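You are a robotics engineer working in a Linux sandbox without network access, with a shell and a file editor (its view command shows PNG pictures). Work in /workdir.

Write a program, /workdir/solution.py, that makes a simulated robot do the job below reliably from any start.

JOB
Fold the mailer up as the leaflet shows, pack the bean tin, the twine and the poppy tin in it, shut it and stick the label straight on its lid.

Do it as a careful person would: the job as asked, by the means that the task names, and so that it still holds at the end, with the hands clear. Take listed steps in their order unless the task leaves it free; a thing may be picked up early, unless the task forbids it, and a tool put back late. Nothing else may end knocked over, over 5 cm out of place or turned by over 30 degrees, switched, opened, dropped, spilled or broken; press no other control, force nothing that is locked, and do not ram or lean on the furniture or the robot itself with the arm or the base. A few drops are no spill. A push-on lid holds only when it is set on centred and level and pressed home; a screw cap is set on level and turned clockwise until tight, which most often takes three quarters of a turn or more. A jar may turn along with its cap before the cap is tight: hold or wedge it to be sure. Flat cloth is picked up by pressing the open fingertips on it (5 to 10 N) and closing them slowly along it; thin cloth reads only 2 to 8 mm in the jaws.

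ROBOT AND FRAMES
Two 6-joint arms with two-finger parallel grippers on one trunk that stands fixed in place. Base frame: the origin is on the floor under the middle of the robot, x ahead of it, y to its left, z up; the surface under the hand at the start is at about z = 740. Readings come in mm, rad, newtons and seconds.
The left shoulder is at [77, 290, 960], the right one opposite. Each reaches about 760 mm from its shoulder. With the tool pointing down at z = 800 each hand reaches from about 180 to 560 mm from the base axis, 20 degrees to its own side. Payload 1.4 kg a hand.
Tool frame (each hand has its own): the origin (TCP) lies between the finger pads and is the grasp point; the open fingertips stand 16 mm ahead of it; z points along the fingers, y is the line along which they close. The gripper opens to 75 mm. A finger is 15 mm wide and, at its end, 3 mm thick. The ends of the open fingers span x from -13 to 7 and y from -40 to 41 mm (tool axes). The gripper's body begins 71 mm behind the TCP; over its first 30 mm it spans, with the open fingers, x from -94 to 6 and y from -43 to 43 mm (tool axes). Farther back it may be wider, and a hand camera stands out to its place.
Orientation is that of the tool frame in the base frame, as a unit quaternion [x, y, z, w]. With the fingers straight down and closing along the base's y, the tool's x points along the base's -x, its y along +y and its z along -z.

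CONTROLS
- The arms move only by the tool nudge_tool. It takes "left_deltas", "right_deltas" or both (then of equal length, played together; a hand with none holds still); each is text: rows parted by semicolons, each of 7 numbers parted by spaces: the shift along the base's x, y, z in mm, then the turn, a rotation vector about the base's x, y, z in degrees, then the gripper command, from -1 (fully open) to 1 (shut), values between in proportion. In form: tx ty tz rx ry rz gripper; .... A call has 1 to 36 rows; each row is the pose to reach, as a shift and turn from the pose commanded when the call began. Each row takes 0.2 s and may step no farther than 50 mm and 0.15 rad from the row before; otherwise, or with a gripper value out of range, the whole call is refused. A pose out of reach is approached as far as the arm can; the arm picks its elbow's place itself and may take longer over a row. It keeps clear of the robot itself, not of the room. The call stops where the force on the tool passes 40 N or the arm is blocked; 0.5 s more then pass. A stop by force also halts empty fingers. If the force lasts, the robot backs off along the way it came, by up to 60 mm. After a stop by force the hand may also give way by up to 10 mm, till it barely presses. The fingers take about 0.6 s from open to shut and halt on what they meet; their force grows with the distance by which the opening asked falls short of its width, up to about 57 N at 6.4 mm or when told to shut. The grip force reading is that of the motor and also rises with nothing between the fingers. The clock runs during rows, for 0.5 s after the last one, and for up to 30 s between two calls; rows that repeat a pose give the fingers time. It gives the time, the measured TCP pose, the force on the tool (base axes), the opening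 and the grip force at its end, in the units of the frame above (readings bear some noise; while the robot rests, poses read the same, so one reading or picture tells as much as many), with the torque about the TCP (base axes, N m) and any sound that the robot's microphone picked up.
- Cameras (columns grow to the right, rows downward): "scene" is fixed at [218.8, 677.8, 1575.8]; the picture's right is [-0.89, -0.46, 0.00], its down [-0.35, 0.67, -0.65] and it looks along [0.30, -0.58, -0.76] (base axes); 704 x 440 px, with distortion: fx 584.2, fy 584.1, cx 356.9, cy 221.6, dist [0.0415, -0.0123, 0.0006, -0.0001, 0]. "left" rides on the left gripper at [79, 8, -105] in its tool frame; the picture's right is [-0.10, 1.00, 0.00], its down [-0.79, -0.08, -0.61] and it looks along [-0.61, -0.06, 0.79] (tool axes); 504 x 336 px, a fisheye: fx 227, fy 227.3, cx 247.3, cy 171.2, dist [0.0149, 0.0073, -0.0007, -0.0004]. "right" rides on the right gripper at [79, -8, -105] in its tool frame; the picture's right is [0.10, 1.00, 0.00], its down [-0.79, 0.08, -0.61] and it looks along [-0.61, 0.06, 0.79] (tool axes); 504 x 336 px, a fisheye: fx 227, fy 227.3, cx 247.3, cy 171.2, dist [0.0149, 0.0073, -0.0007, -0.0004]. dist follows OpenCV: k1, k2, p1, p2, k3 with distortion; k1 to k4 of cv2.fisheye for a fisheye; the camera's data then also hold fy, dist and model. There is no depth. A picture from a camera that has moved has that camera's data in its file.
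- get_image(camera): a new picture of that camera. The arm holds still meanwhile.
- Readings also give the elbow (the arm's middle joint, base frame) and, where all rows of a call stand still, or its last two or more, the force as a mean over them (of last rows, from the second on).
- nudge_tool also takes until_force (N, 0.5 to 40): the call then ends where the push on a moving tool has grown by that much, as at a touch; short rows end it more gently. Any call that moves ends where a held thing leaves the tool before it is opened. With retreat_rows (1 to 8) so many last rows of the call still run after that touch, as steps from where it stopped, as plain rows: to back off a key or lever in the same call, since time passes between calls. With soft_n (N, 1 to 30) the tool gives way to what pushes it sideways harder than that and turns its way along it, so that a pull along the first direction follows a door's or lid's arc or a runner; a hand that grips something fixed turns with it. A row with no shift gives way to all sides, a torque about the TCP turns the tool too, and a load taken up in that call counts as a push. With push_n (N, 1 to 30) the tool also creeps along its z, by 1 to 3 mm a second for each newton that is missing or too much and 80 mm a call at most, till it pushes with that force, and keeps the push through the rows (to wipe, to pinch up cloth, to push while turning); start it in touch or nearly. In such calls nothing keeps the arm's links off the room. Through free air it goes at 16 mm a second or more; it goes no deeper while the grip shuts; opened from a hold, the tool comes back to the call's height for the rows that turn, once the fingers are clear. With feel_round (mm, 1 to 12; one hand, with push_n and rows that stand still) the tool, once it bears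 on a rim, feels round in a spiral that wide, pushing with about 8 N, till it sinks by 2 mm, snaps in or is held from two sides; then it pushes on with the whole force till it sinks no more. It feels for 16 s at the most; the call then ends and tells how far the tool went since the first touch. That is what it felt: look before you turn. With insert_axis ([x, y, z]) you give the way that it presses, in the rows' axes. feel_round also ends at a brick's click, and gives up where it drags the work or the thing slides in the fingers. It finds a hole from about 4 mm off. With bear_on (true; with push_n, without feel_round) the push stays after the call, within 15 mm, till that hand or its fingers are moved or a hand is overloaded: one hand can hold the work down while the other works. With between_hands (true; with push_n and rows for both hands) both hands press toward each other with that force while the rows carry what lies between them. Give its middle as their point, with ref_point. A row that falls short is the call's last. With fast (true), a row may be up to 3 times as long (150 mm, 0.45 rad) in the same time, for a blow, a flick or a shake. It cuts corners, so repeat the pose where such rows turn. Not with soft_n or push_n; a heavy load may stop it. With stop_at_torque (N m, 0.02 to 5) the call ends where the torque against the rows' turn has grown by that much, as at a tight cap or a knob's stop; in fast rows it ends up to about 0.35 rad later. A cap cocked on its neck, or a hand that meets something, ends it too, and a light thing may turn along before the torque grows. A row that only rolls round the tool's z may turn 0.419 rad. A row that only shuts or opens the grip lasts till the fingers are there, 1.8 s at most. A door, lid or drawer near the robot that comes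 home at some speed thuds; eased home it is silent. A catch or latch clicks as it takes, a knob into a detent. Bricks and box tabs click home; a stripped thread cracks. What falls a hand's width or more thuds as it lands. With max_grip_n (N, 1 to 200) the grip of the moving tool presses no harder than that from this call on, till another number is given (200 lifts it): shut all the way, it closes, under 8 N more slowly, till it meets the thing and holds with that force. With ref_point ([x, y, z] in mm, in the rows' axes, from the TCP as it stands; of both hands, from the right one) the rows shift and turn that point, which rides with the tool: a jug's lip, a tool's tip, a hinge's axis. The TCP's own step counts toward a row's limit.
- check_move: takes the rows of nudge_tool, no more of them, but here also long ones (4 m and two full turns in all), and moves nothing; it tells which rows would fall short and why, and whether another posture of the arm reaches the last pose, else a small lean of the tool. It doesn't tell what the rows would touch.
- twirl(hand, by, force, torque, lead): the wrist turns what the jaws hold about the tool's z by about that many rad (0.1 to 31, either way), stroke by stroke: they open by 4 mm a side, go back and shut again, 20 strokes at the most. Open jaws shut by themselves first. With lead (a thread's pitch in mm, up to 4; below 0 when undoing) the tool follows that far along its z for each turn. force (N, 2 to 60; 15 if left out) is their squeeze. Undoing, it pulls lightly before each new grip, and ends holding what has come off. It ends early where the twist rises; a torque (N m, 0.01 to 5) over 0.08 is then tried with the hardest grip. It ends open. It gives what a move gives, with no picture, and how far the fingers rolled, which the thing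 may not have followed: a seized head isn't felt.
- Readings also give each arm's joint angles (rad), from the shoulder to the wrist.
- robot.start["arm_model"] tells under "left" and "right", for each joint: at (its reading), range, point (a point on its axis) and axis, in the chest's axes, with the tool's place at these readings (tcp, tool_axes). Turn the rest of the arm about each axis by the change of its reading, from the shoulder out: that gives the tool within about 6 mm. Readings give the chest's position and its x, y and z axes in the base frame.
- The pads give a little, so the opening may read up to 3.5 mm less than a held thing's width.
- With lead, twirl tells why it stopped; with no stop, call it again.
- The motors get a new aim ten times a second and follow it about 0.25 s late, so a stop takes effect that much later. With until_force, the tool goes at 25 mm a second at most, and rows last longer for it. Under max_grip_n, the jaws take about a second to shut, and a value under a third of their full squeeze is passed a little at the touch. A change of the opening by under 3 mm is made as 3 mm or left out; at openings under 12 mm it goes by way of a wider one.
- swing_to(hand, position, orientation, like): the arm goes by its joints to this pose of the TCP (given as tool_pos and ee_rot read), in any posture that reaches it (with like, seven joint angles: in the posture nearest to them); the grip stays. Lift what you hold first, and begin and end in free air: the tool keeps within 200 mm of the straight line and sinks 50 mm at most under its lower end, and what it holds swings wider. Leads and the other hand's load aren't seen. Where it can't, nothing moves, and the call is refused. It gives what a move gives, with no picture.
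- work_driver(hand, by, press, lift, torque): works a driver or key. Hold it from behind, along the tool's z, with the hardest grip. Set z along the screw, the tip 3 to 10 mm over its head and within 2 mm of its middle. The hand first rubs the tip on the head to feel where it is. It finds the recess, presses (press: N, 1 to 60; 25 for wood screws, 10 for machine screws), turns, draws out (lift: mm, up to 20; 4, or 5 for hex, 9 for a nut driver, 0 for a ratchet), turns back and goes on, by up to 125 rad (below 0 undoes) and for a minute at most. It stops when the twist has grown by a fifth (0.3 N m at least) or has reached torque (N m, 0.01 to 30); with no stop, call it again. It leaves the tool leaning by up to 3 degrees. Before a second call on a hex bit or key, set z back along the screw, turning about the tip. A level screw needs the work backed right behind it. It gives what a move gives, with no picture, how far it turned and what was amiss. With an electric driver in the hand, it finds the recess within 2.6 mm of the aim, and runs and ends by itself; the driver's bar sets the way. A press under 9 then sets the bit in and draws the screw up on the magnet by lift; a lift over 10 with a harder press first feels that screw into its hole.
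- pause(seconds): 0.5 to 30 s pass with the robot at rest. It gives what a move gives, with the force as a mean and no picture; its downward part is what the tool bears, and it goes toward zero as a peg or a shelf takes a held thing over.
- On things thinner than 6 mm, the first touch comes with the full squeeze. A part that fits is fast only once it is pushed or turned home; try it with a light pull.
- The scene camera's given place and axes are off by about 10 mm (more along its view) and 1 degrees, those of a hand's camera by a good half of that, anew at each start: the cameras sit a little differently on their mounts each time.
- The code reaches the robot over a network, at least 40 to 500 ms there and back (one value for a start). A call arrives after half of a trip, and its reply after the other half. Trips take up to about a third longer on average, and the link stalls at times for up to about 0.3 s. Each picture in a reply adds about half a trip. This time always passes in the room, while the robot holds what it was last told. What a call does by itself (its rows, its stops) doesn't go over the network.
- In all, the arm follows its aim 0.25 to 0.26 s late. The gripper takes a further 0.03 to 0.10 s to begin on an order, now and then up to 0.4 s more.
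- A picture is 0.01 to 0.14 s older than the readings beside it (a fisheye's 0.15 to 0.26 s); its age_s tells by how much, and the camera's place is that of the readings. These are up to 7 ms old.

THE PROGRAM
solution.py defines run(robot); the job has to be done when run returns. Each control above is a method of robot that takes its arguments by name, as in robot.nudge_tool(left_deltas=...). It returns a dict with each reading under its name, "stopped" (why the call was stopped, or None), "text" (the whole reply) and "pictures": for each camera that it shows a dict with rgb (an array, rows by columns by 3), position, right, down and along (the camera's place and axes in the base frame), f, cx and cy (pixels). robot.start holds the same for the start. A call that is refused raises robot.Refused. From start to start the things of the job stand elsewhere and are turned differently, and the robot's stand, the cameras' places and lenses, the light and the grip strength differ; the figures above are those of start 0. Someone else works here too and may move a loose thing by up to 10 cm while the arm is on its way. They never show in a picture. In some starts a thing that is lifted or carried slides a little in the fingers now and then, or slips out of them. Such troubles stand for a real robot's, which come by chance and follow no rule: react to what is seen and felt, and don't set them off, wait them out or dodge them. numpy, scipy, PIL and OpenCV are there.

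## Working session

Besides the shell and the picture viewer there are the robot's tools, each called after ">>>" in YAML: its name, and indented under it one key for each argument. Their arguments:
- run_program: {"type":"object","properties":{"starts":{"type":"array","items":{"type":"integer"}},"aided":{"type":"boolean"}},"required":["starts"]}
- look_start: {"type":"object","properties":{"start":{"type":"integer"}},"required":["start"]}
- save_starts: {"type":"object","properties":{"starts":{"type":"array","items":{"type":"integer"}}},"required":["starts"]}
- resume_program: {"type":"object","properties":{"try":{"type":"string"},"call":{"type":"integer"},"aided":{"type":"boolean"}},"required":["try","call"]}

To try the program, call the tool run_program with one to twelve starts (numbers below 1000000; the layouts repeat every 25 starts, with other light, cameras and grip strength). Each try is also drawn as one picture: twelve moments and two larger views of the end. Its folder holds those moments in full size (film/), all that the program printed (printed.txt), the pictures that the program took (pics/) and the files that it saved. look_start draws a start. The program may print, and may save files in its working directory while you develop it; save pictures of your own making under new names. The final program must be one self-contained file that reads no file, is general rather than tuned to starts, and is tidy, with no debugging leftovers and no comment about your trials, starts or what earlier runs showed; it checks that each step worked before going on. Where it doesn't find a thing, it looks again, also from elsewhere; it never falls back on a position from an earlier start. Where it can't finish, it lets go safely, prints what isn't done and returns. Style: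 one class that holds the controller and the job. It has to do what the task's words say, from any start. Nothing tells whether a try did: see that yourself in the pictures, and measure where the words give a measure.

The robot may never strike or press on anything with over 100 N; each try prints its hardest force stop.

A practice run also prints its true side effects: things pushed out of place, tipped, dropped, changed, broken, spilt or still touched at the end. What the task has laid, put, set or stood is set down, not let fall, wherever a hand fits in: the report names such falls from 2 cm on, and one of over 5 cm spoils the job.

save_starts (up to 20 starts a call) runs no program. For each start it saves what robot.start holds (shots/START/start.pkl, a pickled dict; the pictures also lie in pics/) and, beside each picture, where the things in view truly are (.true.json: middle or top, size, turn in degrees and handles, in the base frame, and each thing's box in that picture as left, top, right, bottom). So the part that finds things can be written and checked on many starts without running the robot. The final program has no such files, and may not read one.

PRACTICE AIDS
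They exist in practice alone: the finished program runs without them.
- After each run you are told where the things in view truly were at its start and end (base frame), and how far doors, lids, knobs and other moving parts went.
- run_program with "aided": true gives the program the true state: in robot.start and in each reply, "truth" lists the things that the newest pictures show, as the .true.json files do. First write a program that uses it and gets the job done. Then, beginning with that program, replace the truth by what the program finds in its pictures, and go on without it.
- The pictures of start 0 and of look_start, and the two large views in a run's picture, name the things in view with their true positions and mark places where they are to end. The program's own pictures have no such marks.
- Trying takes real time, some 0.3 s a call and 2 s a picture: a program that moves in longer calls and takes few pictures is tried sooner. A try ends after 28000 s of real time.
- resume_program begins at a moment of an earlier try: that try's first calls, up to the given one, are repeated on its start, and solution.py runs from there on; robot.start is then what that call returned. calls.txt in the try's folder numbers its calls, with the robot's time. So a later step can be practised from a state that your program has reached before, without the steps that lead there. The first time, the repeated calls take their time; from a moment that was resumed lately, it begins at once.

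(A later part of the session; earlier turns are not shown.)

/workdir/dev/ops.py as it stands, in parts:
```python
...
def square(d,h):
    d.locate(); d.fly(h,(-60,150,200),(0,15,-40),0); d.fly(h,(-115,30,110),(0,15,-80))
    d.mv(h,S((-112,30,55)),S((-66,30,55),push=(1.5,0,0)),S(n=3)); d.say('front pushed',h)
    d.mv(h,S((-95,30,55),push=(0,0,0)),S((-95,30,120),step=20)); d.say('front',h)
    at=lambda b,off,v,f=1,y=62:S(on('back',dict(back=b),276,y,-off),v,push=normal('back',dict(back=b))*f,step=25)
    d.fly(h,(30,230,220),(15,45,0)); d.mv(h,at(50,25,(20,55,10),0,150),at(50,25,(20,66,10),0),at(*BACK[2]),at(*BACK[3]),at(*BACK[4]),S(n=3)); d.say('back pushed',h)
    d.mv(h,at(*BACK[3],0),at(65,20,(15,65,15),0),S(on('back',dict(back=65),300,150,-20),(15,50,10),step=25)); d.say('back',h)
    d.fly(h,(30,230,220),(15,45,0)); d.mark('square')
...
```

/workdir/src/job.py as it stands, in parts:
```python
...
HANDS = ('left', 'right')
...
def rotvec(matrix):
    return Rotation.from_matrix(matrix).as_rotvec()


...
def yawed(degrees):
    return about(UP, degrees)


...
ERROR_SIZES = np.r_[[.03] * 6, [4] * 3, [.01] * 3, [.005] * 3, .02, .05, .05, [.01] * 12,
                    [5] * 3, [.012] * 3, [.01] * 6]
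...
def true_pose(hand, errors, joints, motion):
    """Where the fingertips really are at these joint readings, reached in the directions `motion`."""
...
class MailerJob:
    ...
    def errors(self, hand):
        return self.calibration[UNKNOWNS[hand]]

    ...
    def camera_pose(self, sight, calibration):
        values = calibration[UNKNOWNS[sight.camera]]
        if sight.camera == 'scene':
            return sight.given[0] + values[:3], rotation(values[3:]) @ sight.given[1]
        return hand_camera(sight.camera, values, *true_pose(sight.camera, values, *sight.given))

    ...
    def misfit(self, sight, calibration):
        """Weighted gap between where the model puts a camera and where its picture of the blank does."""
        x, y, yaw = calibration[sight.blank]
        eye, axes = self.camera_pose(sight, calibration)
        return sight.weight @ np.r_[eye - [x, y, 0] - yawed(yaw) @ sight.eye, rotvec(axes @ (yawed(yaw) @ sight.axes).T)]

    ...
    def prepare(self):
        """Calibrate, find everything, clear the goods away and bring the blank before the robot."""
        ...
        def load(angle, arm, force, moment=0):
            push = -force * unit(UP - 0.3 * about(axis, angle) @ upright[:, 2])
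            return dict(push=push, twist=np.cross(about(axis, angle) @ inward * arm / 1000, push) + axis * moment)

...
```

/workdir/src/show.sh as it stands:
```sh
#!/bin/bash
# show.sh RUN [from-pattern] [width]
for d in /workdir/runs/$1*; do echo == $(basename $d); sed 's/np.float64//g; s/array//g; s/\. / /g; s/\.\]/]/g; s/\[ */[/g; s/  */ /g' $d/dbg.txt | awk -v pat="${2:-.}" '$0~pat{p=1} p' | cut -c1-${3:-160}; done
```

```bash
cd /workdir; src/show.sh 083_start2 "MARK break_creases" 200 | head -150
```

```text
== 083_start2
MARK break_creases call 261 real 441
262 hold_down l [30 15 131] err [-2 -5 1] op 0 back=17
263 hold_down l [29 16 5] err [-3 -4 2] op 0 x=341 tilt=0
268 LOOK r 367 0.85 back=16 | off: | 
 >> 270 ["right hand out of reach, approached as far as the arm can: row 5 (row 5: the arm would meet the robot's body; short by 3.0 mm and 0.0 rad)"]
 >> 271 ["right hand out of reach, approached as far as the arm can: row 1 (row 1: the arm would meet the robot's body; short by 17.0 mm and 0.017 rad)"]
 >> 272 ["right hand out of reach, approached as far as the arm can: row 1 (row 1: the arm would meet the robot's body; short by 16.0 mm and 0.017 rad)"]
279 LOOK r 363 0.86 front=20 | off: y+2 | 
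 >> 281 ["right hand out of reach, approached as far as the arm can: row 5 (row 5: the arm would meet the robot's body; short by 3.0 mm and 0.0 rad)"]
 >> 282 ["right hand out of reach, approached as far as the arm can: row 1 (row 1: the arm would meet the robot's body; short by 16.0 mm and 0.017 rad)"]
284 fold_front_wall r [4 21 47] err [10 2 -5] op 42 front=15
291 LOOK r 361 0.85 front=16 | off: | 
296 fold_front_wall r [-9 17 48] err [-3 -2 -4] op 42 front=131
297 fold_front_wall r [-83 14 114] err [2 -5 4] op 60 front=73
302 LOOK r 338 0.86 front=73 | off: x-2 y+2 | 
303 rise l [41 17 148] err [6 -2 -1] op 0 x=346 tilt=17
MARK raise_front_wall call 303 real 551
306 hold_down l [-13 203 8] err [-7 5 5] op 52 Linner=6 Ltop=-5 x=342 tilt=0
307 bear_down l [-17 205 6] err [-11 7 3] op 51 F [0 0 30] 
311 LOOK r 469 0.84 back=16 | off: back-3 | 
314 fold_back_wall r [-42 63 189] err [-2 1 -0] op 0 lid=8 back=116
315 fold_back_wall r [4 63 36] err [0 1 26] op 0 F [2 6 28] Rbe=-26 back=149 lid=2
316 fold_back_wall r [3 63 33] err [-1 1 23] op 0 F [2 5 27] Rbe=-42 back=153 front=71
317 fold_back_wall r [124 171 262] err [4 1 2] op 0 Lbe=-21 back=87
321 LOOK r 462 0.83 back=87 lid=-1 | off: | 
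322 rise l [-1 200 103] err [9 -0 4] op 52 Linner=13 Ltop=-2
MARK raise_back_wall call 323 real 624
324 hold_front_wall r [-72 191 167] err [-2 1 -3] op 50 Rbe=-21
325 hold_front_wall r [-89 59 109] err [-5 4 -6] op 50 
326 hold_front_wall r [-62 52 50] err [-1 -3 2] op 3 front=90 back=83 y=4
331 LOOK l 452 0.80 front=93 | off: y+4 | 
332 carry r [-15 65 50] err [-2 -2 -0] op 3 x=386 y=-3
337 LOOK l 531 0.94 | off: | 
342 fold_ear l [-37 67 26] err [3 4 1] op 0 Lfe=157 x=383 y=-1
343 fold_ear l [-23 195 175] err [7 -5 5] op 0 Lfe=90
347 LOOK l 448 0.83 Lfe=86 front=96 | off: front+5 Lfe-4 x-3 y+2 | 
352 fold_ear l [50 64 27] err [3 2 -1] op 0 Lbe=148 back=76
353 fold_ear l [-20 197 176] err [10 -3 6] op 0 
354 look l [-29 207 238] err [1 2 3] op 0 Lbe=81
357 LOOK l 387 0.75 Lbe=88 back=77 | off: front+5 Lbe+6 y+3 | 
358 release_front_wall r [-59 58 49] err [-2 -2 -1] op 55 front=73
363 LOOK r 547 0.86 front=75 | off: Lbe+8 | 
366 hold_front_wall l [-61 55 48] err [0 0 -0] op 3 front=91 x=380 y=-5
371 LOOK r 509 0.91 front=92 | off: Lbe+11 y-2 | 
376 fold_ear r [-38 68 26] err [2 4 1] op 0 Rfe=157
377 fold_ear r [-24 196 174] err [6 -4 4] op 0 Rfe=90
381 LOOK r 455 0.88 Rfe=83 front=92 | off: Lbe+11 Rfe-7 x-5 | 
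384 fold_ear r [105 118 5] err [-0 -0 1] op 0 Rbe=-16
386 fold_ear r [56 64 30] err [4 2 1] op 0 Rbe=145 back=64
387 fold_ear r [-23 196 176] err [7 -4 6] op 0 
388 look r [-29 207 237] err [1 2 2] op 0 lid=0
391 LOOK r 411 0.80 Rbe=87 back=64 | off: Lbe+12 Rfe-8 y-2 | 
MARK fold_ears call 391 real 976
394 nudge r [48 65 212] err [11 3 -2] op 0 tuck=-2 lid=6 back=92 x=377 yaw=-2
395 nudge r [186 152 216] err [5 2 7] op 0 back=88 lid=1
399 LOOK r 388 0.85 back=87 lid=2 | off: Lbe+13 Rfe-8 | 
402 raise_strip r [-14 242 5] err [-2 2 2] op 0 Rinner=20
403 raise_strip r [-12 50 127] err [-0 -3 1] op 0 Rinner=40 Rtop=9 Router=90 back=82
404 raise_strip r [-10 234 84] err [2 4 -6] op 0 Rinner=23 Rtop=1 Router=42
405 roll_strip r [-15 188 55] err [-3 -1 -1] op 10 Rbe=80
407 roll_strip r [-10 86 31] err [2 -9 3] op 26 Rinner=95 Router=89 Rtop=67 Rbe=89
408 seat_strip r [-11 91 30] err [1 -4 -2] op 10 Rinner=112
412 seat_strip r [-11 92 23] err [1 -3 -5] op 30 Rinner=106 Rtop=63
413 seat_strip r [-13 93 28] err [-1 -3 -4] op 10 Rinner=117
417 seat_strip r [-13 91 28] err [-1 -5 -0] op 30 Rinner=107 Rtop=60
418 seat_strip r [-14 93 27] err [-2 -3 -5] op 10 Rinner=118
419 seat_strip r [-13 95 28] err [-1 -1 -0] op 9 F [-3 5 22] Rtop=63
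420 seat_strip r [-13 95 28] err [-1 -1 -0] op 9 F [-3 4 22] Rinner=116
422 seat_strip r [-14 92 25] err [-2 -4 -3] op 30 Rinner=108 Rtop=60
423 seat_strip r [-15 93 27] err [-3 -3 -5] op 10 Rinner=119
424 seat_strip r [-14 95 28] err [-2 -0 -0] op 9 F [-3 4 22] Rinner=117 Rtop=63
427 seat_strip r [-15 91 26] err [-3 -4 -2] op 30 Rinner=108 Rtop=59
428 seat_strip r [-16 94 28] err [-4 -2 -4] op 9 Rinner=119 x=379
429 seat_strip r [-14 95 29] err [-2 -1 1] op 9 F [-3 4 22] Rinner=117 Rtop=63
432 seat_strip r [-14 92 27] err [-2 -4 -1] op 30 Rinner=108 Rtop=59
433 seat_strip r [-14 92 26] err [-2 -3 -6] op 9 Rinner=119 Rtop=61
434 seat_strip r [-13 95 27] err [-1 -0 -1] op 9 F [-3 5 23] Rinner=117 Rtop=63
437 seat_strip r [-14 91 26] err [-2 -4 -2] op 30 Rinner=108 Rtop=59
438 seat_strip r [-15 93 26] err [-3 -2 -6] op 9 Rinner=119
439 seat_strip r [-13 95 27] err [-1 -1 -1] op 9 F [-4 4 22] Rinner=117 Rtop=63
442 seat_strip r [-14 91 25] err [-2 -4 -3] op 30 Rinner=109 Rtop=59
443 seat_strip r [-18 91 123] err [4 -5 3] op 29 Rinner=72 Rtop=38 Router=51 Rbe=81
447 LOOK r 394 0.75 Router=51 Rinner=28 Rtop=83 | off: Lbe+13 x+2 | 
449 reach_behind_lid r [214 60 144] err [-4 -2 -4] op 0 tuck=0
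450 nudge r [47 65 212] err [10 3 -2] op 0 lid=6 back=92 y=-7
451 nudge r [183 151 212] err [2 1 3] op 0 back=88 lid=1
455 LOOK r 403 0.84 back=86 lid=2 | off: front+3 Lbe+14 | 
457 roll_strip r [-12 190 51] err [-1 2 -5] op 10 Router=49 Rbe=85
459 roll_strip r [-14 102 24] err [-3 7 -4] op 25 Rinner=98 Router=7 Rtop=70 Rbe=87 x=382 y=19 yaw=4
460 seat_strip r [-15 99 28] err [-3 3 -4] op 0 Rtop=67
461 seat_strip r [-26 106 8] err [-14 10 -20] op 0 F [-1 4 12] Rinner=112 Router=0 Rtop=70 Rbe=80
462 seat_strip r [-26 106 8] err [-14 10 -20] op 0 F [-2 4 12] 
463 seat_strip r [-26 106 8] err [-14 10 -20] op 0 F [-1 4 11] 
464 seat_strip r [-30 121 12] err [-18 25 -16] op 30 Router=3 back=84
465 seat_strip r [-21 101 24] err [-9 5 -8] op 0 Router=10 back=80
466 seat_strip r [-28 108 8] err [-16 12 -20] op 0 F [-2 5 12] Router=0
467 seat_strip r [-28 108 8] err [-16 12 -20] op 0 F [-1 5 12] 
468 seat_strip r [-28 108 8] err [-16 12 -20] op 0 F [-1 5 13] 
469 seat_strip r [-31 121 12] err [-19 25 -16] op 30 
470 seat_strip r [-20 99 25] err [-8 3 -7] op 0 Router=10 Rbe=82
471 seat_strip r [-27 107 8] err [-15 12 -20] op 0 F [-2 6 13] Router=0 Rbe=80
472 seat_strip r [-27 107 8] err [-15 12 -20] op 0 F [-2 5 12] 
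473 seat_strip r [-27 107 8] err [-15 12 -20] op 0 F [-1 5 13] 
474 seat_strip r [-31 121 12] err [-19 26 -16] op 30 Rinner=110
475 seat_strip r [-19 99 25] err [-7 3 -7] op 0 Router=10 Rbe=82 back=77
476 seat_strip r [-30 107 8] err [-18 11 -20] op 0 F [-2 5 12] Router=0 Rbe=80
477 seat_strip r [-30 107 8] err [-18 11 -20] op 0 F [-2 4 13] 
478 seat_strip r [-29 107 8] err [-17 11 -20] op 0 F [-1 4 12] 
479 seat_strip r [-32 120 11] err [-20 25 -17] op 30 
480 seat_strip r [-18 99 25] err [-6 4 -7] op 0 Router=10 Rbe=82
481 seat_strip r [-27 107 8] err [-15 12 -20] op 0 F [-1 5 12] Router=0 Rbe=80
482 seat_strip r [-27 108 8] err [-15 12 -20] op 0 F [-1 4 12] 
483 seat_strip r [-27 108 8] err [-15 12 -20] op 0 F [-1 4 12] 
484 seat_strip r [-30 121 12] err [-18 26 -16] op 30 
485 seat_strip r [-19 100 24] err [-7 5 -8] op 0 Router=10 Rbe=82
486 seat_strip r [-26 107 8] err [-14 12 -20] op 0 F [-1 3 12] Router=0 Rbe=80
487 seat_strip r [-26 107 8] err [-14 12 -20] op 0 F [-0 4 12] 
488 seat_strip r [-26 107 8] err [-14 12 -20] op 0 F [-0 4 12] 
489 seat_strip r [-30 121 13] err [-18 25 -15] op 30 
490 seat_strip r [-18 99 25] err [-6 4 -7] op 0 Router=10 Rbe=82
491 seat_strip r [-27 107 8] err [-15 11 -20] op 0 F [-2 4 12] Rinner=112 Router=0 Rbe=80
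492 seat_strip r [-27 107 8] err [-15 11 -20] op 0 F [-1 5 13] 
493 seat_strip r [-27 107 8] err [-15 11 -20] op 0 F [-2 4 12] 
494 seat_strip r [-31 121 12] err [-19 26 -16] op 30 Rinner=110
495 seat_strip r [-14 95 122] err [8 -0 2] op 30 Rbe=82 Router=9 back=75
499 LOOK r 341 0.62 Router=12 Rinner=80 Rtop=98 | off: front-8 Lbe+11 lid+11 | 
501 reach_behind_lid r [217 58 157] err [-2 -4 8] op 0 
502 nudge r [48 66 208] err [11 4 -6] op 0 lid=12 back=87 x=378 y=15 yaw=1
503 nudge r [179 152 204] err [-1 2 -4] op 0 back=80
504 look r [-28 203 228] err [2 -2 -7] op 0 lid=1
507 LOOK r 400 0.80 back=79 lid=-0 | off: Lbe+12 x+6 y+2 | 
510 nudge r [46 63 207] err [9 1 -7] op 0 lid=12 back=87 x=376 y=12
511 nudge r [185 150 204] err [5 -0 -4] op 0 back=80
512 look r [-23 203 238] err [7 -2 3] op 0 lid=1
515 LOOK r 431 0.87 back=78 lid=2 | off: Lbe+14 | 
517 reach_behind_lid r [213 58 145] err [-6 -4 -4] op 0 
 >> 518 ['the left forearm leant on something, up to 4 N']
518 nudge r [51 66 208] err [14 4 -6] op 0 lid=12 back=87 x=373 y=9 yaw=-2
 >> 519 ['the left forearm leant on something, up to 4 N']
519 nudge r [186 150 215] err [6 -0 7] op 0 back=80
520 look r [-29 205 235] err [1 -0 0] op 0 lid=1
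523 LOOK r 444 0.89 back=79 lid=0 | off: Lbe+15 y+1 | 
524 withdraw l [-54 49 47] err [-0 7 -1] op 40 front=79 x=377 y=7 yaw=0
525 rise l [-45 41 202] err [9 -2 4] op 40 front=74 back=74
END 527 real 1588
```

```bash
cd /workdir; src/show.sh 078 "MARK break_creases" 200 | awk '/MARK roll_left/{exit} {print}' | head -150
```

```text
== 078_start5
```

```bash
cd /workdir; ls runs | tail -22; src/show.sh 078 "hold_down" 200 | awk '/MARK roll_left/{exit} {print}' | head -130
```

```text
069_start0
069_start3
070_start0
070_start5
071_start0
071_start5
072_start5
073_start2
073_start5
074_start2
074_start5
075_start5
076_start5
077_start5
078_start5
079_start5
080_start5
081_start5
082_start5
083_start2
083_start7
084_start0
== 078_start5
283 hold_down l [86 -17 146] err [-0 -0 -2] op 0 back=20
284 hold_down l [32 21 4] err [0 1 1] op 0 x=404 tilt=0
289 LOOK r 384 0.87 back=18 | off: | 
294 fold_front_wall r [-10 17 48] err [-5 -2 -4] op 42 front=126
295 fold_front_wall r [-83 15 120] err [3 -5 5] op 61 front=71
300 LOOK r 328 0.90 front=75 | off: front+4 | 
301 rise l [-6 54 150] err [2 3 2] op 0 x=410 tilt=20
MARK raise_front_wall call 301 real 47
304 hold_down l [-11 199 6] err [-5 1 3] op 52 Linner=6 Ltop=-5 x=406 tilt=0
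309 LOOK r 340 0.78 back=21 | off: Ltop+7 | 
312 fold_back_wall r [-43 61 189] err [-3 -1 -0] op 0 lid=8 back=116
313 fold_back_wall r [16 62 34] err [11 0 24] op 0 F [1 4 25] Rbe=-22 back=147 lid=2 Lbe=-22
314 fold_back_wall r [14 62 30] err [9 0 20] op 0 F [3 4 23] Rbe=-36 back=151
315 fold_back_wall r [122 171 258] err [2 1 -2] op 0 Lbe=-18 back=87
319 LOOK r 286 0.75 back=86 lid=2 | off: | 
320 rise l [4 198 102] err [10 1 3] op 52 Linner=13 Ltop=-1
321 raise_back_wall l [-30 204 237] err [0 -1 2] op 52 Rbe=-18
MARK raise_back_wall call 321 real 110
324 hold_front_wall r [-58 51 54] err [4 -4 6] op 3 front=90 back=84 x=409 y=-27
329 LOOK l 304 0.90 front=96 | off: front+6 x-2 | 
330 carry r [-77 62 54] err [-1 -1 0] op 3 x=390 y=-33 yaw=0
335 LOOK l 305 0.89 | off: x-2 | 
340 fold_ear l [-37 65 27] err [5 2 1] op 0 Lfe=157
341 fold_ear l [-20 193 177] err [10 -7 7] op 0 Lfe=91
345 LOOK l 241 0.88 Lfe=87 front=88 | off: Lfe-4 | 
350 fold_ear l [53 62 30] err [5 -0 3] op 0 Lbe=157 back=74
351 fold_ear l [-19 195 178] err [11 -5 8] op 0 Lbe=87
355 LOOK l 282 0.89 Lbe=93 back=75 | off: Lbe+6 y+1 | 
356 release_front_wall r [-62 56 54] err [-2 0 0] op 55 front=72
361 LOOK r 428 0.91 front=73 | off: x-2 | 
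364 hold_front_wall l [-59 52 53] err [2 -3 5] op 3 front=89 x=392 y=-38
369 LOOK r 361 0.91 front=90 | off: y+2 | 
374 fold_ear r [-36 66 28] err [5 3 2] op 0 Rfe=156 yaw=-2
375 fold_ear r [-23 194 177] err [7 -6 7] op 0 Rfe=90
379 LOOK r 356 0.90 Rfe=88 front=88 | off: Lbe+7 | 
384 fold_ear r [53 63 29] err [2 1 -0] op 0 Rbe=155 back=66
385 fold_ear r [-22 197 175] err [8 -3 5] op 0 
389 LOOK r 341 0.88 Rbe=58 back=65 | off: | 
391 fold_ear r [93 202 48] err [-3 0 -5] op 0 Rbe=87
394 fold_ear r [58 64 28] err [2 2 -3] op 0 Rbe=158
395 fold_ear r [-23 197 175] err [7 -3 5] op 0 
396 look r [-31 205 236] err [-1 -0 1] op 0 Rbe=93
399 LOOK r 348 0.88 Rbe=62 back=65 | off: Rbe-31 x-1 | 
MARK fold_ears call 399 real 498
402 nudge r [45 63 217] err [8 1 3] op 0 front=92 tuck=-3 lid=6 back=92 x=390 tilt=2
403 nudge r [184 152 214] err [4 2 6] op 0 front=90 back=88 lid=1 y=-40 tilt=0
407 LOOK r 278 0.89 back=86 lid=2 | off: x-2 | 
410 raise_strip r [-14 236 5] err [-2 -4 2] op 0 Rinner=24
411 raise_strip r [-13 52 125] err [-1 -1 -1] op 0 Rinner=41 Rtop=9 Router=90
412 raise_strip r [-9 235 84] err [3 5 -6] op 0 Rinner=24 Rtop=1 Router=44
415 roll_strip r [-15 89 30] err [-4 -4 1] op 23 Rinner=65 Router=89 Rtop=97 Rbe=90
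417 seat_strip r [-20 91 26] err [-8 -4 -2] op 23 F [2 1 26] 
418 seat_strip r [-20 92 26] err [-8 -4 -2] op 22 F [2 4 26] Rinner=70 Rtop=94
419 seat_strip r [-20 92 26] err [-8 -3 -2] op 22 F [1 1 26] 
420 seat_strip r [-20 92 25] err [-8 -4 -3] op 22 F [1 0 25] Rinner=72 Rtop=92
421 seat_strip r [-14 91 27] err [-2 -5 -1] op 30 Rtop=90
422 seat_strip r [-15 91 27] err [-3 -5 -5] op 22 Rinner=77
423 seat_strip r [-19 93 22] err [-7 -3 -6] op 22 F [-2 -2 20] Rinner=79 Rtop=87
424 seat_strip r [-19 94 22] err [-7 -2 -6] op 17 F [-1 3 23] Rinner=94 Rtop=76
425 seat_strip r [-19 94 22] err [-7 -2 -6] op 17 F [0 2 23] 
426 seat_strip r [-19 94 19] err [-7 -1 -9] op 17 F [2 0 19] 
427 seat_strip r [-15 97 21] err [-3 1 -7] op 30 Rinner=108 Rtop=70
428 seat_strip r [-18 97 27] err [-6 1 -5] op 9 Rinner=110
 >> 429 ['heard: click, click']
429 seat_strip r [-22 98 18] err [-10 2 -10] op 10 F [1 -2 18] Rinner=100 Rtop=81
430 seat_strip r [-17 97 19] err [-5 1 -9] op 30 
431 seat_strip r [-18 91 126] err [4 -5 6] op 30 
435 LOOK r 294 0.91 Router=88 | off: x-1 | 
437 rise l [-53 51 129] err [7 -4 6] op 55 tuck=0
441 LOOK l 449 0.95 front=90 | off: Lbe+7 x-2 y+2 | 
MARK roll_right_wall call 441 real 728
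444 hold_front_wall r [-64 54 44] err [-3 -1 -4] op 3 x=385
449 LOOK l 285 0.86 front=89 | off: Rinner-6 | 
450 carry r [-53 127 44] err [-4 2 0] op 2 y=-110 yaw=0
455 LOOK l 216 0.86 | off: Rtop-6 x-2 | 
458 raise_strip l [-15 246 0] err [-3 6 -3] op 0 
459 raise_strip l [-11 52 127] err [1 -1 1] op 0 Linner=37 Ltop=9 Louter=90 Lbe=90 x=387 y=-112
460 raise_strip l [-13 236 83] err [-1 6 -7] op 0 Linner=19 Ltop=1 Louter=44
461 roll_strip l [-12 190 54] err [-1 1 -1] op 10 Lbe=87
463 roll_strip l [-11 89 33] err [1 -5 5] op 22 Linner=64 Louter=89 Ltop=98 Lbe=90
466 seat_strip l [-16 91 28] err [-4 -5 -0] op 21 F [1 1 24] Linner=68 Ltop=95
468 seat_strip l [-16 91 28] err [-4 -4 -0] op 21 F [-1 0 24] Linner=70
469 seat_strip l [-11 89 29] err [1 -7 1] op 30 Linner=67 Ltop=93
470 seat_strip l [-11 90 28] err [1 -6 -4] op 22 Linner=73
471 seat_strip l [-15 91 24] err [-3 -4 -4] op 22 F [-1 1 22] Ltop=91
472 seat_strip l [-17 91 23] err [-5 -4 -5] op 20 F [1 2 23] Linner=80 Ltop=86
473 seat_strip l [-16 91 23] err [-4 -4 -5] op 20 F [0 1 24] 
474 seat_strip l [-16 91 23] err [-4 -4 -5] op 20 F [-1 1 22] 
475 seat_strip l [-11 90 28] err [1 -6 -0] op 30 Ltop=83
476 seat_strip l [-11 92 28] err [1 -4 -4] op 19 Linner=86
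477 seat_strip l [-16 93 21] err [-4 -2 -7] op 19 F [1 -2 20] 
 >> 478 ['heard: click, click']
478 seat_strip l [-15 96 18] err [-3 1 -10] op 8 F [0 -1 20] Linner=98
484 LOOK l 176 0.77 Louter=97 | off: front-3 Louter+8 | 
485 carry r [-50 -22 44] err [1 2 -0] op 2 x=397 y=-34
491 LOOK r 405 0.91 front=91 | off: back-3 | 
```

```bash
cd /workdir; sed -n '269,273p' runs/083_start2/calls.txt | cut -c1-900; grep -n "def colour_of" -A42 src/p2_vision.py; cat dev/chk.py | head -60
```

```text
269 453.5 s nudge_tool
270 455.1 s nudge_tool
271 455.9 s nudge_tool
272 456.7 s nudge_tool
273 461.5 s nudge_tool
279:def colour_of(view, name):
280-    """The pixels that may have the colour of a thing, and those that surely have."""
281-    red, blue = view.over_red, view.over_blue
282-    if name == 'bean tin':
283-        strength = -(red + 0.6 * blue) / 0.13 * (blue > -0.12)
284-    elif name == 'poppy tin':
285-        strength = -blue / 0.1 * (red < -0.02)
286-    elif name == 'twine':
287-        strength = red / 0.18 * (blue > 0.12)
288-    else:
289-        strength = 2. * ((np.abs(red) < 0.1) & (np.abs(blue) < 0.1) & (view.bright > 140) | (view.bright > 240))
290-    strength = strength * (view.bright > 18) * view.usable
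291-    return strength > 1, strength > 1.9
292-
293-
294-def blobs(mask, sure):
295-    """The border pixels of each patch in a mask that has sure pixels; small gaps do not part a patch."""
296-    mask, square = np.uint8(mask), np.ones((3, 3), np.uint8)
297-    patches = cv2.connectedComponents(cv2.dilate(mask, square))[1]
298-    rows, columns = np.nonzero(mask - cv2.erode(mask, square))
299-    borders = [np.c_[columns, rows][patches[rows, columns] == k] for k in np.flatnonzero(np.bincount(patches[sure]) > 15)]
300-    return [border.astype(float) for border in borders if len(border) > 35]
301-
302-
303-def fit_shape(view, contour, shape):
304-    """Place and yaw of a convex shape on the table that fills a contour, and by how much it misses."""
305-    height = TABLE + shape[:, 2].max()
306-    outline = onto_level(view, sight_lines(view, contour), height)
307-    extents = (outline @ COMPASS.T).max(0)
308-    place, yaw = np.r_[(outline.min(0) + outline.max(0)) / 2, TABLE], 0
309-    for span in (90, 8, 1.5):
310-        trials = []
311-        for angle in yaw + np.linspace(-span, span, 19):
312-            corners = onto_level(view, place + shape @ yawed(angle).T - view.eye, height)
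313-            gaps = extents - (corners @ COMPASS.T).max(0)
314-            shift = 2 * gaps @ COMPASS / len(COMPASS)
315-            trials.append((np.std(gaps - COMPASS @ shift), angle, gaps.mean(), shift))
316-        miss, yaw, excess, shift = min(trials, key=lambda trial: trial[0])
317-        place[:2] += shift
318-    return Record(place=place, yaw=wrapped(yaw, 180), miss=np.hypot(miss, excess / 2))
319-
320-
from core import *
exec(open('/workdir/dev/geo.py').read())
from scipy.spatial import ConvexHull
TIP=np.array([-3,0,16.])
def fill(poly,step=4):
    P=np.array(poly,float); lo,hi=P.min(0),P.max(0); G=np.stack(np.meshgrid(np.arange(lo[0],hi[0],step),np.arange(lo[1],hi[1],step)),-1).reshape(-1,2)
    c=P.astype(np.float32); G=[g for g in G if cv2.pointPolygonTest(c,(float(g[0]),float(g[1])),False)>=0]
    E=[a+(b-a)*k for a,b in zip(P,np.roll(P,-1,0)) for k in np.linspace(0,1,int(np.linalg.norm(b-a)/2)+2)]
    A=np.array(G+E); return np.c_[A,0*A[:,0]]
PTS={n:fill(v[3]) for n,v in PANELS.items()}
def box(x,y,z): return [(a,b,c) for a in x for b in y for c in z]
def parts(h,op):
    o=op/2; out={}
    for s,n in((1,'f+'),(-1,'f-')): out[n]=box((-10,4),(s*o,s*(o+3)),(16,))+box((-94,7),(s*o,s*(o+22)),(-62,-72))
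    out['body']=box((-94,6),(-43,43),(-71,-101)); out['motor']=box((-76,-12),(-32,32),(-101,-200))
    c=CAMP[h]; out['cam']=box((c[0]-8,c[0]+22),(c[1]-13,c[1]+13),(c[2]-22,c[2]+6)); out['boom']=box((-12,80),(c[1]-5,c[1]+5),(-122,-110))
    return {k:np.array(v,float) for k,v in out.items()}
_H={}
def hulls(h,op):
    k=(h,round(op))
    if k not in _H: _H[k]={n:(V,ConvexHull(V).equations) for n,V in parts(h,op).items()}
    return _H[k]
def clear(h,tip,R,op,ang,lim=8,skip=()):
    F=frames(ang); p=np.array(tip,float)-R@TIP; out={}
    for n,(V,E) in hulls(h,op).items():
        z=(V@R.T+p)[:,2].min()+1.5
        if z<lim: out[n+'/table']=z
        for m,(Rp,t) in F.items():
            if m in skip: continue
            Q=(PTS[m]@Rp.T+t-p)@R; d=(Q@E[:,:3].T+E[:,3]).max(1).min()-1.5
            if d<lim: out[n+'/'+m]=d
    return out
def show(tag,h,tip,R,op,ang,cs=((370,-50),(370,20),(370,110)),**k):
    c=clear(h,tip,R,op,ang,**k); ms=[ik(h,np.array([x,y,741.5])+tip-R@TIP,R) for x,y in cs]
    print(tag,np.round(tip),'ik',' '.join('%.2f'%m for q,m in ms),'|',' '.join('%s:%.0f'%kv for kv in c.items()))
def on(name,ang,x,y,n=0):
    R,t=frames(ang)[name]; return R@[x,y,n]+t
```

```bash
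cd /workdir; src/show.sh 083_start7 . 190 | head -110; src/show.sh 083_start2 . 190 | awk '/MARK break_creases/{exit} {print}'
```

```text
== 083_start7
6 park l [-144 481 247] err [1 4 3] op 75 x=421 y=-37
calibrated {'left': '0.0', 'right': '0.4', 'scene': '0.0'} [420.9 -35 1.4] ([421.0, -37.0, 741.0], 1.0)
 left lag [9 29 20 18 17 18] bias [0 -4 -2 0 0 0] foot [0 0 0] cam [0 0 0]
 right lag [8.4 24.2 17.4 18 17 18.5] bias [0.1 -2 -1.7 0 0 0.5] foot [0.5 -1.1 2.1] cam [2.5 -2.4 -5.8]
namespace(near=(312.0), right=(-448.0), far=(826.0))
37 spot bean tin scene (([421.5, -380.9]), 58, (1.5)) err (([-0 , 0.1]), -2)
38 spot twine scene (([676.9, -356.3]), -49, (2.2)) err (([-2.6, -0.8]), 80)
39 spot poppy tin scene (([571.2, -264 ]), 33, (1.5)) err (([-1.2, -0.3]), 1)
40 spot label scene (([506.4, 373.1]), 14, (0.6)) err (([0.2, -1.1]), 0)
41 park l [-141 475 248] err [-1 6 4] op 75 y=-35
43 spot twine right (([676 , -358.4]), -49, (0.9)) err (([-3.5, -2.9]), 80)
54 LOOK r 570 0.97 | off: | 
61 rise r [-23 -86 96] err [5 2 -2] op 0 x=401 y=-11
65 LOOK r 556 0.95 | off: x-2 | 
69 park l [-128 448 246] err [-4 6 3] op 75 
calibrated {'left': '0.6', 'right': '0.7', 'scene': '0.0'} [403.3 -12.2 0.8] ([401.0, -13.0, 741.0], 1.0)
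 left lag [5.6 27.1 17.2 16.5 19.9 16.8] bias [-0.4 -4.3 -2.2 -1.4 -1.8 -0 ] foot [-1.5 2 -2 ] cam [-3.1 -3.5 8.7]
 right lag [7.6 24.2 17 14.6 17 19.2] bias [-0.1 -2.1 -1.9 -1.9 0.1 -0.2] foot [1.6 -2.8 1.6] cam [2.1 -2.3 -4.7]
148 prepare l [-28 209 239] err [2 4 4] op 75 x=403
MARK prepare call 148 real 246
152 LOOK r 605 0.97 | off: | 
160 look r [-17 176 168] err [-2 1 -2] op 75 front=21
163 LOOK r 598 0.97 front=22 | off: | 
177 look r [-15 175 171] err [0 0 1] op 75 Rinner=20 y=11
180 LOOK r 615 0.98 Rinner=21 | off: | 
194 look l [-15 175 171] err [-0 0 1] op 75 Linner=22 x=408 y=-11
197 LOOK l 612 0.98 Linner=24 | off: | 
 >> 209 ['stopped in row 13 (right hand): the held thing left the tool; the commanded pose is now the measured one']
213 look r [-17 175 171] err [-2 -0 1] op 74 x=392 y=4 yaw=-7 tilt=6
216 LOOK r 581 0.97 back=6 base=6 | off: | 
230 look r [-17 174 171] err [-2 -1 1] op 75 Rbe=2 back=16 x=382 y=14 yaw=-11 tilt=0
233 LOOK r 540 0.95 back=15 base=0 | off: | 
MARK break_creases call 233 real 432
240 LOOK r 364 0.85 back=16 | off: | 
 >> 242 ['right hand out of reach, approached as far as the arm can: row 4 (row 4: the arm would meet the other arm; short by 37.0 mm and 0.035 rad)']
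 >> 243 ['right hand out of reach, approached as far as the arm can: row 1 (row 1: the arm would meet the other arm; short by 19.0 mm and 0.017 rad)']
 >> 244 ['right hand out of reach, approached as far as the arm can: row 1 (row 1: the arm would meet the other arm; short by 19.0 mm and 0.035 rad)']
 >> 245 ['right hand out of reach, approached as far as the arm can: row 1 (row 1: the arm would meet the other arm; short by 20.0 mm and 0.052 rad)']
251 LOOK r 359 0.85 front=22 | off: | 
 >> 253 ['right hand out of reach, approached as far as the arm can: row 4 (row 4: the arm would meet the other arm; short by 37.0 mm and 0.035 rad)']
 >> 254 ['right hand out of reach, approached as far as the arm can: row 1 (row 1: the arm would meet the other arm; short by 19.0 mm and 0.017 rad)']
 >> 255 ['right hand out of reach, approached as far as the arm can: row 1 (row 1: the arm would meet the other arm; short by 18.0 mm and 0.035 rad)']
 >> 256 ['right hand out of reach, approached as far as the arm can: row 1 (row 1: the arm would meet the other arm; short by 19.0 mm and 0.052 rad)']
262 LOOK r 361 0.85 front=22 | off: | 
 >> 264 ['right hand out of reach, approached as far as the arm can: row 4 (row 4: the arm would meet the other arm; short by 36.0 mm and 0.035 rad)']
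 >> 265 ['right hand out of reach, approached as far as the arm can: row 1 (row 1: the arm would meet the other arm; short by 18.0 mm and 0.017 rad)']
 >> 266 ['right hand out of reach, approached as far as the arm can: row 1 (row 1: the arm would meet the other arm; short by 18.0 mm and 0.035 rad)']
 >> 267 ['right hand out of reach, approached as far as the arm can: row 1 (row 1: the arm would meet the other arm; short by 19.0 mm and 0.052 rad)']
273 LOOK r 360 0.85 front=22 | off: | 
274 withdraw l [14 19 11] err [-17 -1 8] op 40 
276 withdraw r [-29 206 242] err [1 1 7] op 60 
END 277 real 510
== 083_start2
6 park l [89 494 247] err [-0 6 3] op 75 x=334 y=-46 yaw=19
calibrated {'left': '0.0', 'right': '2.5', 'scene': '0.0'} [356.5 -44.8 19.7] ([334.0, -46.0, 741.0], 19.0)
 left lag [9 29 20 18 17 18] bias [0 -4 -2 0 0 0] foot [0 0 0] cam [0 0 0]
 right lag [8.7 22.6 17.2 16.8 17.8 22.5] bias [-0.3 -0.1 -3.5 -1.1 0.7 0.6] foot [-0.7 -1.8 0.6] cam [-2.4 1.9 0.9]
namespace(near=(188.0), right=(-396.0), far=(698.0))
37 spot bean tin scene (([293., -290]), 61, (1.9)) err (([2.1, -1.8]), 1)
38 spot twine scene (([590.2, -183.5]), -60, (1.8)) err (([-1.1, 0 ]), 66)
39 spot poppy tin scene (([547.9, -327.9]), 11, (1.9)) err (([-0.2, -0.2]), 0)
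40 spot label scene (([476.6, 367.1]), 2, (0.7)) err (([0.5, -1.7]), 0)
41 park l [76 482 247] err [-2 6 3] op 75 x=357
43 spot bean tin right (([291.8, -289.3]), 60, (0.7)) err (([0.9, -1 ]), 0)
 >> 45 ['stopped in row 10 (right hand): the force on the tool passed its limit at 53 N (the readings are from after the stop); the commanded pose is now the measured one']
48 spot bean tin right (([229 , -271.9]), 55, (0.7)) err (([-5.9, 0.7]), -1)
 >> 49 ["right hand out of reach, approached as far as the arm can: row 5 (row 5: the arm would meet the robot's body; short by 3.0 mm and 0.122 rad)"]
50 spot bean tin right (([237.1, -274.3]), 56, (0.8)) err (([2.3, -1.7]), 0)
 >> 52 ["right hand out of reach, approached as far as the arm can: row 2 (row 2: the arm would meet the robot's body; short by 3.0 mm and 0.0 rad)"]
53 draw_nearer r [-181 181 14] err [9 5 -0] op 0 
59 spot bean tin right (([552., -331]), 10, (0.6)) err (([147.7, 20.6]), -63)
61 spot bean tin right (([550.9, -331 ]), 11, (0.7)) err (([146.6, 20.6]), -62)
69 spot twine right (([583.9, -187.5]), 57, (0.7)) err (([-7.4, -4 ]), 3)
80 LOOK r 289 0.59 | off: y-2 | 
88 rise r [-86 139 103] err [10 2 5] op 0 x=331 y=5 yaw=7
92 LOOK r 276 0.59 | off: Router-7 | 
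98 rise r [64 -129 96] err [8 0 -3] op 0 x=367 y=0 yaw=0
102 LOOK r 289 0.59 | off: Rtop-6 Rinner-6 x-3 y-4 | 
106 park l [-96 438 247] err [-5 6 4] op 75 
calibrated {'left': '2.9', 'right': '3.7', 'scene': '0.2'} [354.4 -2 0.5] ([345.0, -1.0, 742.0], 0.0)
 left lag [4.7 25.6 16.8 17.2 19.5 15.4] bias [-0.6 -0.7 -3.1 0.5 -1.5 0.2] foot [11.5 -0.2 2.1] cam [-0.4 4.3 -1.7]
 right lag [7.5 22.4 16.5 19.1 19.3 22.1] bias [0.3 -0.6 -2.9 -1.9 0.4 0.5] foot [-10.9 -1.5 0.9] cam [-2.6 1.2 1.9]
185 prepare l [-32 205 238] err [-2 0 3] op 75 x=354 y=-2
MARK prepare call 185 real 302
189 LOOK r 623 0.99 | off: x-2 | 
205 look r [-12 175 172] err [3 -0 2] op 75 front=19
208 LOOK r 606 0.98 front=18 | off: x-2 | 
222 look r [-13 174 170] err [2 -1 -0] op 75 Rinner=18 x=352 y=17
225 LOOK r 622 0.98 Rinner=17 | off: | 
240 look l [-14 176 173] err [1 1 3] op 75 Linner=22 x=355 y=-6
243 LOOK l 628 0.98 Linner=22 | off: | 
258 look r [-15 173 173] err [-0 -2 3] op 75 x=344 y=0 tilt=16
261 LOOK r 589 0.98 back=15 base=16 | off: x-1 | 
```

```bash
cd /workdir/src; cat off.py; cat > /tmp/cal.py <<'E'
exec(open('/workdir/src/off.py').read())
import glob
np.set_printoptions(precision=1,suppress=True,linewidth=200)
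for run in ('083_start2','083_start7'):
    D=pickle.load(open(f'/workdir/runs/{run}/st/prepare.pkl','rb'))
    d=MailerJob.__new__(MailerJob); d.__dict__.update(D)
    print(run)
    for h in HANDS:
        print(h,'norm params',np.round(d.errors(h)/ERROR_SIZES,1))
    R=[]
    for s in d.sights:
        x,y,yaw=d.calibration[s.blank]; eye,axes=d.camera_pose(s,d.calibration)
        r=np.r_[eye-[x,y,0]-yawed(yaw)@s.eye, np.degrees(rotvec(axes@(yawed(yaw)@s.axes).T))]
        if s.camera!='scene':
            tip,turn=true_pose(s.camera,d.errors(s.camera),*s.given)
            rt=r[:3]+np.cross(np.radians(r[3:]),tip-eye)
            R.append(np.r_[r,rt])
            if run.endswith('2'): print(s.camera[0],s.blank[0],r,'tip',rt,'%.0f'%np.sum(d.misfit(s,d.calibration)**2), np.round(s.given[1]))
    print('rms',np.sqrt(np.mean(np.square(R),0)))
E
python3 /tmp/cal.py
```

```text
import pickle,json,glob,time,sys
exec(open('/workdir/src/job.py').read())
np.set_printoptions(precision=1,suppress=True,linewidth=200)
class Fake:
    Refused=ValueError
    def __init__(s,start): s.start=start
    def get_image(s,camera): return s.start
083_start2
left norm params [-0.3  0.3 -0.8 -0.2 -0.7 -1.8 -0.1  1.1 -0.4  0.  -0.6 -0.2  0.   0.   1.5  0.1 -0.   0.5 -0.6 -0.1  0.2 -0.5 -0.6 -1.   0.   0.1 -0.3  0.1  0.1  1.   2.3 -0.   0.4  0.2 -1.5  0.2  0.6  1.2  1.
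 -0.3 -0.7 -0.1]
right norm params [-0.5  0.1 -0.4 -2.3 -0.7  0.2 -0.7  0.3  0.5  0.1 -0.  -0.1  0.   0.4 -0.1 -0.4  0.3 -0.  -0.3 -0.1  0.  -0.9 -0.6 -1.3  0.   0.  -0.1  0.3 -0.  -0.  -2.2 -0.3  0.2  0.8 -1.2  0.2  0.  -0.8 -0.2
 -0.5  0.1  0.1]
r 90 [ 0.5  1.6  1.3 -0.1 -0.2  0.2] tip [0.5 1.6 1.3] 21 [ 1. -1.  1. -1.  1. -1.]
r 90 [ 0.4 -0.6  1.2 -0.4  0.4  0.1] tip [-0.3 -1.2  0.2] 30 [-1.  1. -1.  1. -1.  1.]
r 90 [ 1.1  2.3 -0.3  0.1 -0.3 -0.2] tip [1.7 1.9 0.4] 34 [-1.  1. -1.  1.  1.  1.]
r 90 [ 3.5 -6.2 -0.3  0.9 -0.3  0.8] tip [ 3.2 -3.6  1. ] 76 [ 0.  1. -1.  1. -1.  1.]
r 90 [ 0.5  0.2 -0.7  0.2 -0.3  0.2] tip [ 0.5  0.7 -0.2] 14 [-1. -1.  1. -1. -1. -1.]
r 90 [ 0.3 -3.   3.1  0.3  0.7  0.1] tip [-0.9 -2.4  1.7] 17 [ 1.  1.  1. -1.  1.  1.]
r 90 [-1.3 -1.8 -1.6  0.1 -0.2 -0.4] tip [-0.3 -1.6 -1.6] 16 [-1. -1.  1. -1. -1. -1.]
r 90 [-0.9  0.2  1.3 -0.1  0.1  0.1] tip [-1.1  0.2  1.1] 12 [ 1.  1. -1.  1.  1.  1.]
r 90 [-0.2  0.4 -0.9  0.1  0.1 -0.1] tip [-0.3  0.5 -0.7] 5 [-1. -1.  1. -1. -1. -1.]
r 90 [ 0.6  0.9  0.3 -0.2  0.5 -0.2] tip [-0.7  0.3  0.2] 20 [-1.  1. -1.  1. -1.  1.]
r 90 [-1.1 -0.4 -0.7 -0.1  0.2 -0.1] tip [-1.1 -0.8 -1. ] 14 [ 1. -1.  1. -1.  1. -1.]
r 90 [ 0.3 -2.3 -0.7 -0.   0.3  0.2] tip [-0.2 -2.  -1.2] 22 [ 1. -1.  1. -1. -1.  1.]
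r 93 [ 0.6 -4.   0.2  0.8  0.2  0.2] tip [-0.1 -2.2  0.9] 11 [ 1.  1.  1. -1.  1. -1.]
r 93 [ 0.8 -0.6 -0.5  0.   0.1 -0. ] tip [ 0.6 -0.6 -0.5] 2 [-0.  1. -1.  1. -1.  1.]
r 93 [-1.4  0.9 -0.2  0.1 -0.3 -0.4] tip [-0.3  0.8  0.1] 18 [ 1. -1.  1. -1. -1.  1.]
r 93 [ 1.3  2.8  1.   0.3 -0.1 -0.4] tip [1.3 2.4 1.1] 44 [ 1. -1.  1. -1.  1.  1.]
r 93 [-0.3  0.7  0.2  0.2  0.1  0.4] tip [-0.5  1.7  0.1] 26 [-1. -1.  1. -1. -1.  1.]
r 93 [-1.1 -0.8  0.3  0.   0.  -0. ] tip [-1.1 -0.8  0.3] 6 [ 1.  1. -1.  1.  1. -1.]
r 93 [-2.4  0.2 -0.4 -0.4 -0.3  0.3] tip [-2.4 -0.  -0.5] 37 [ 1. -1.  1. -1. -1.  1.]
r 93 [ 0.1 -2.1  1.3  0.2  0.5  0. ] tip [-0.6 -1.8  0.8] 13 [-1.  1. -1. -1. -1.  1.]
r 93 [ 0.5 -0.2 -1.  -0.3 -0.1  0.1] tip [ 0.8 -0.6 -0.6] 16 [ 0. -1.  1.  1.  1.  1.]
r 93 [-0.2  0.8  0.5  0.2 -0.6  0.3] tip [0.5 1.8 1.9] 58 [-1. -1.  1. -1. -1.  1.]
r 93 [ 0.1  0.1  1.2  0.1 -0.1 -0.1] tip [0.6 0.3 1.3] 11 [ 1.  1. -1.  1.  1. -1.]
r 93 [ 0.5 -0.3 -0.7  0.  -0.2 -0.2] tip [ 1.1 -0.4 -0.6] 11 [-1.  1. -1.  1. -1.  1.]
l 93 [ 1.4 -2.2 -0.9 -0.1 -0.3  0.4] tip [ 2.1 -1.9 -0.4] 52 [ 0.  1.  1. -1. -1.  1.]
l 93 [-0.7  1.2 -0.6 -0.1 -0.1 -0.1] tip [-0.5  1.  -0.6] 3 [-1.  1.  1. -1. -1.  1.]
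l 93 [-0.9 -4.   0.4  0.7 -0.2 -0.1] tip [-0.6 -2.3 -0.1] 6 [ 1.  1. -1.  1.  1. -1.]
l 93 [ 1.5 -1.9  0.7  0.2 -0.4  0.1] tip [ 2.5 -1.3  0.9] 39 [-1.  1. -1.  1. -1.  1.]
l 93 [-1.8  0.9 -0.4 -0.1  0.3  0.2] tip [-2.   1.  -0.7] 37 [ 0. -1.  1. -1.  1. -1.]
l 93 [-0.3  0.9  1.1 -0.1  0.  -0. ] tip [-0.3  0.6  1.1] 6 [-1.  1. -1.  1. -1.  1.]
l 93 [ 1.8 -2.1  0.6  0.3  0.1  0.1] tip [ 1.6 -1.3  0.3] 9 [-0. -1.  1. -1.  1. -1.]
l 93 [ 0.1 -0.3  1.3  0.5  0.4 -0.3] tip [-0.8  0.5  0.9] 36 [ 0.  1. -1.  1.  1.  1.]
l 93 [-2.   2.3 -1.3 -0.5 -0.3 -0. ] tip [-1.1  1.1 -1.2] 7 [-1. -1.  1. -1. -1.  1.]
l 93 [-0.7  0.2 -0.4 -0.3 -0.2  0. ] tip [-0.2 -0.3  0.2] 8 [ 1. -1.  1. -1.  1. -1.]
l 93 [-1.   0.9  2.1  0.1 -0.1 -0.2] tip [-1.   0.7  2.1] 19 [-0.  1. -1.  1.  1. -1.]
l 93 [-0.5 -0.1 -0.3  0.  -0.2 -0. ] tip [-0.   0.  -0.1] 1 [-1. -1.  1. -1. -1.  1.]
l 93 [-1.2 -0.3 -0.2  0.1  0.1  0.1] tip [-1.3 -0.  -0.5] 10 [ 1.  1. -1. -1.  1. -1.]
l 93 [ 0.1 -0.8  0.6  0.3 -0.6 -0.1] tip [ 1.2 -0.4  0.8] 41 [-0.  1. -1.  1.  1.  1.]
l 93 [-0.3  0.5 -0.5 -0.4  0.2  0.3] tip [-0.6  0.3 -0.7] 21 [-0.  1. -1.  1.  1.  1.]
l 93 [ 0.4 -0.7 -1.1  0.1  0.1 -0. ] tip [ 0.2 -0.5 -1.1] 3 [-1. -1.  1. -1. -1.  1.]
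l 93 [-1.1 -1.   1.3  0.2 -0.3 -0.6] tip [-0.9 -1.4  1.6] 40 [-0. -1.  1.  1. -1. -1.]
l 93 [ 2.6 -0.4 -0.4  0.   0.3  0.1] tip [ 1.7 -0.3 -0.3] 6 [ 0.  1. -0.  0.  1. -1.]
l 93 [-0.9  0.9 -0.8 -0.3 -0.2  0.1] tip [-0.4  0.1 -0.6] 7 [-0. -1.  1.  1. -1.  1.]
l 93 [ 0.7  0.5 -0.7  0.1  0.2  0.1] tip [ 0.2  0.8 -0.8] 10 [-1.  1.  1. -1. -1.  1.]
l 93 [ 1.1 -1.   0.6  0.3  0.3  0.2] tip [ 0.6 -0.  -0.1] 12 [ 1. -1.  1. -1.  1. -1.]
l 93 [-2.1  2.2  1.1 -0.4 -0.2 -0.1] tip [-1.6  1.3  1.1] 11 [ 0.  1. -1.  1.  1.  1.]
rms [1.2 1.8 1.  0.3 0.3 0.2 1.2 1.3 0.9]
083_start7
left norm params [ 0.  -0.3 -0.1 -0.6 -0.2 -0.3 -0.8 -0.9  2.2  0.2 -0.4  0.4  0.   0.3  0.2  0.2  0.1  0.3 -0.5 -0.2 -0.1 -0.1 -0.2 -0.1  0.  -0.1 -0.   0.2  0.2  0.7 -0.3  0.4 -0.4  0.  -1.  -0.  -0.2  0.   0.5
  0.4  0.4  0.1]
right norm params [-0.4  0.6  0.1 -0.5 -1.6 -0.2  0.5 -0.6 -1.2  0.6 -0.1  0.1  0.   0.1  0.3  0.3  0.5  0.1 -0.4 -0.1 -0.  -0.1 -0.2 -0.2  0.   0.2  0.   0.2  0.2  0.2  0.3 -0.6  0.3  0.4 -2.2 -0.3  0.3  0.3  0.2
  0.1  1.  -0. ]
rms [0.8 2.  1.  0.3 0.2 0.1 0.6 1.3 0.8]
```

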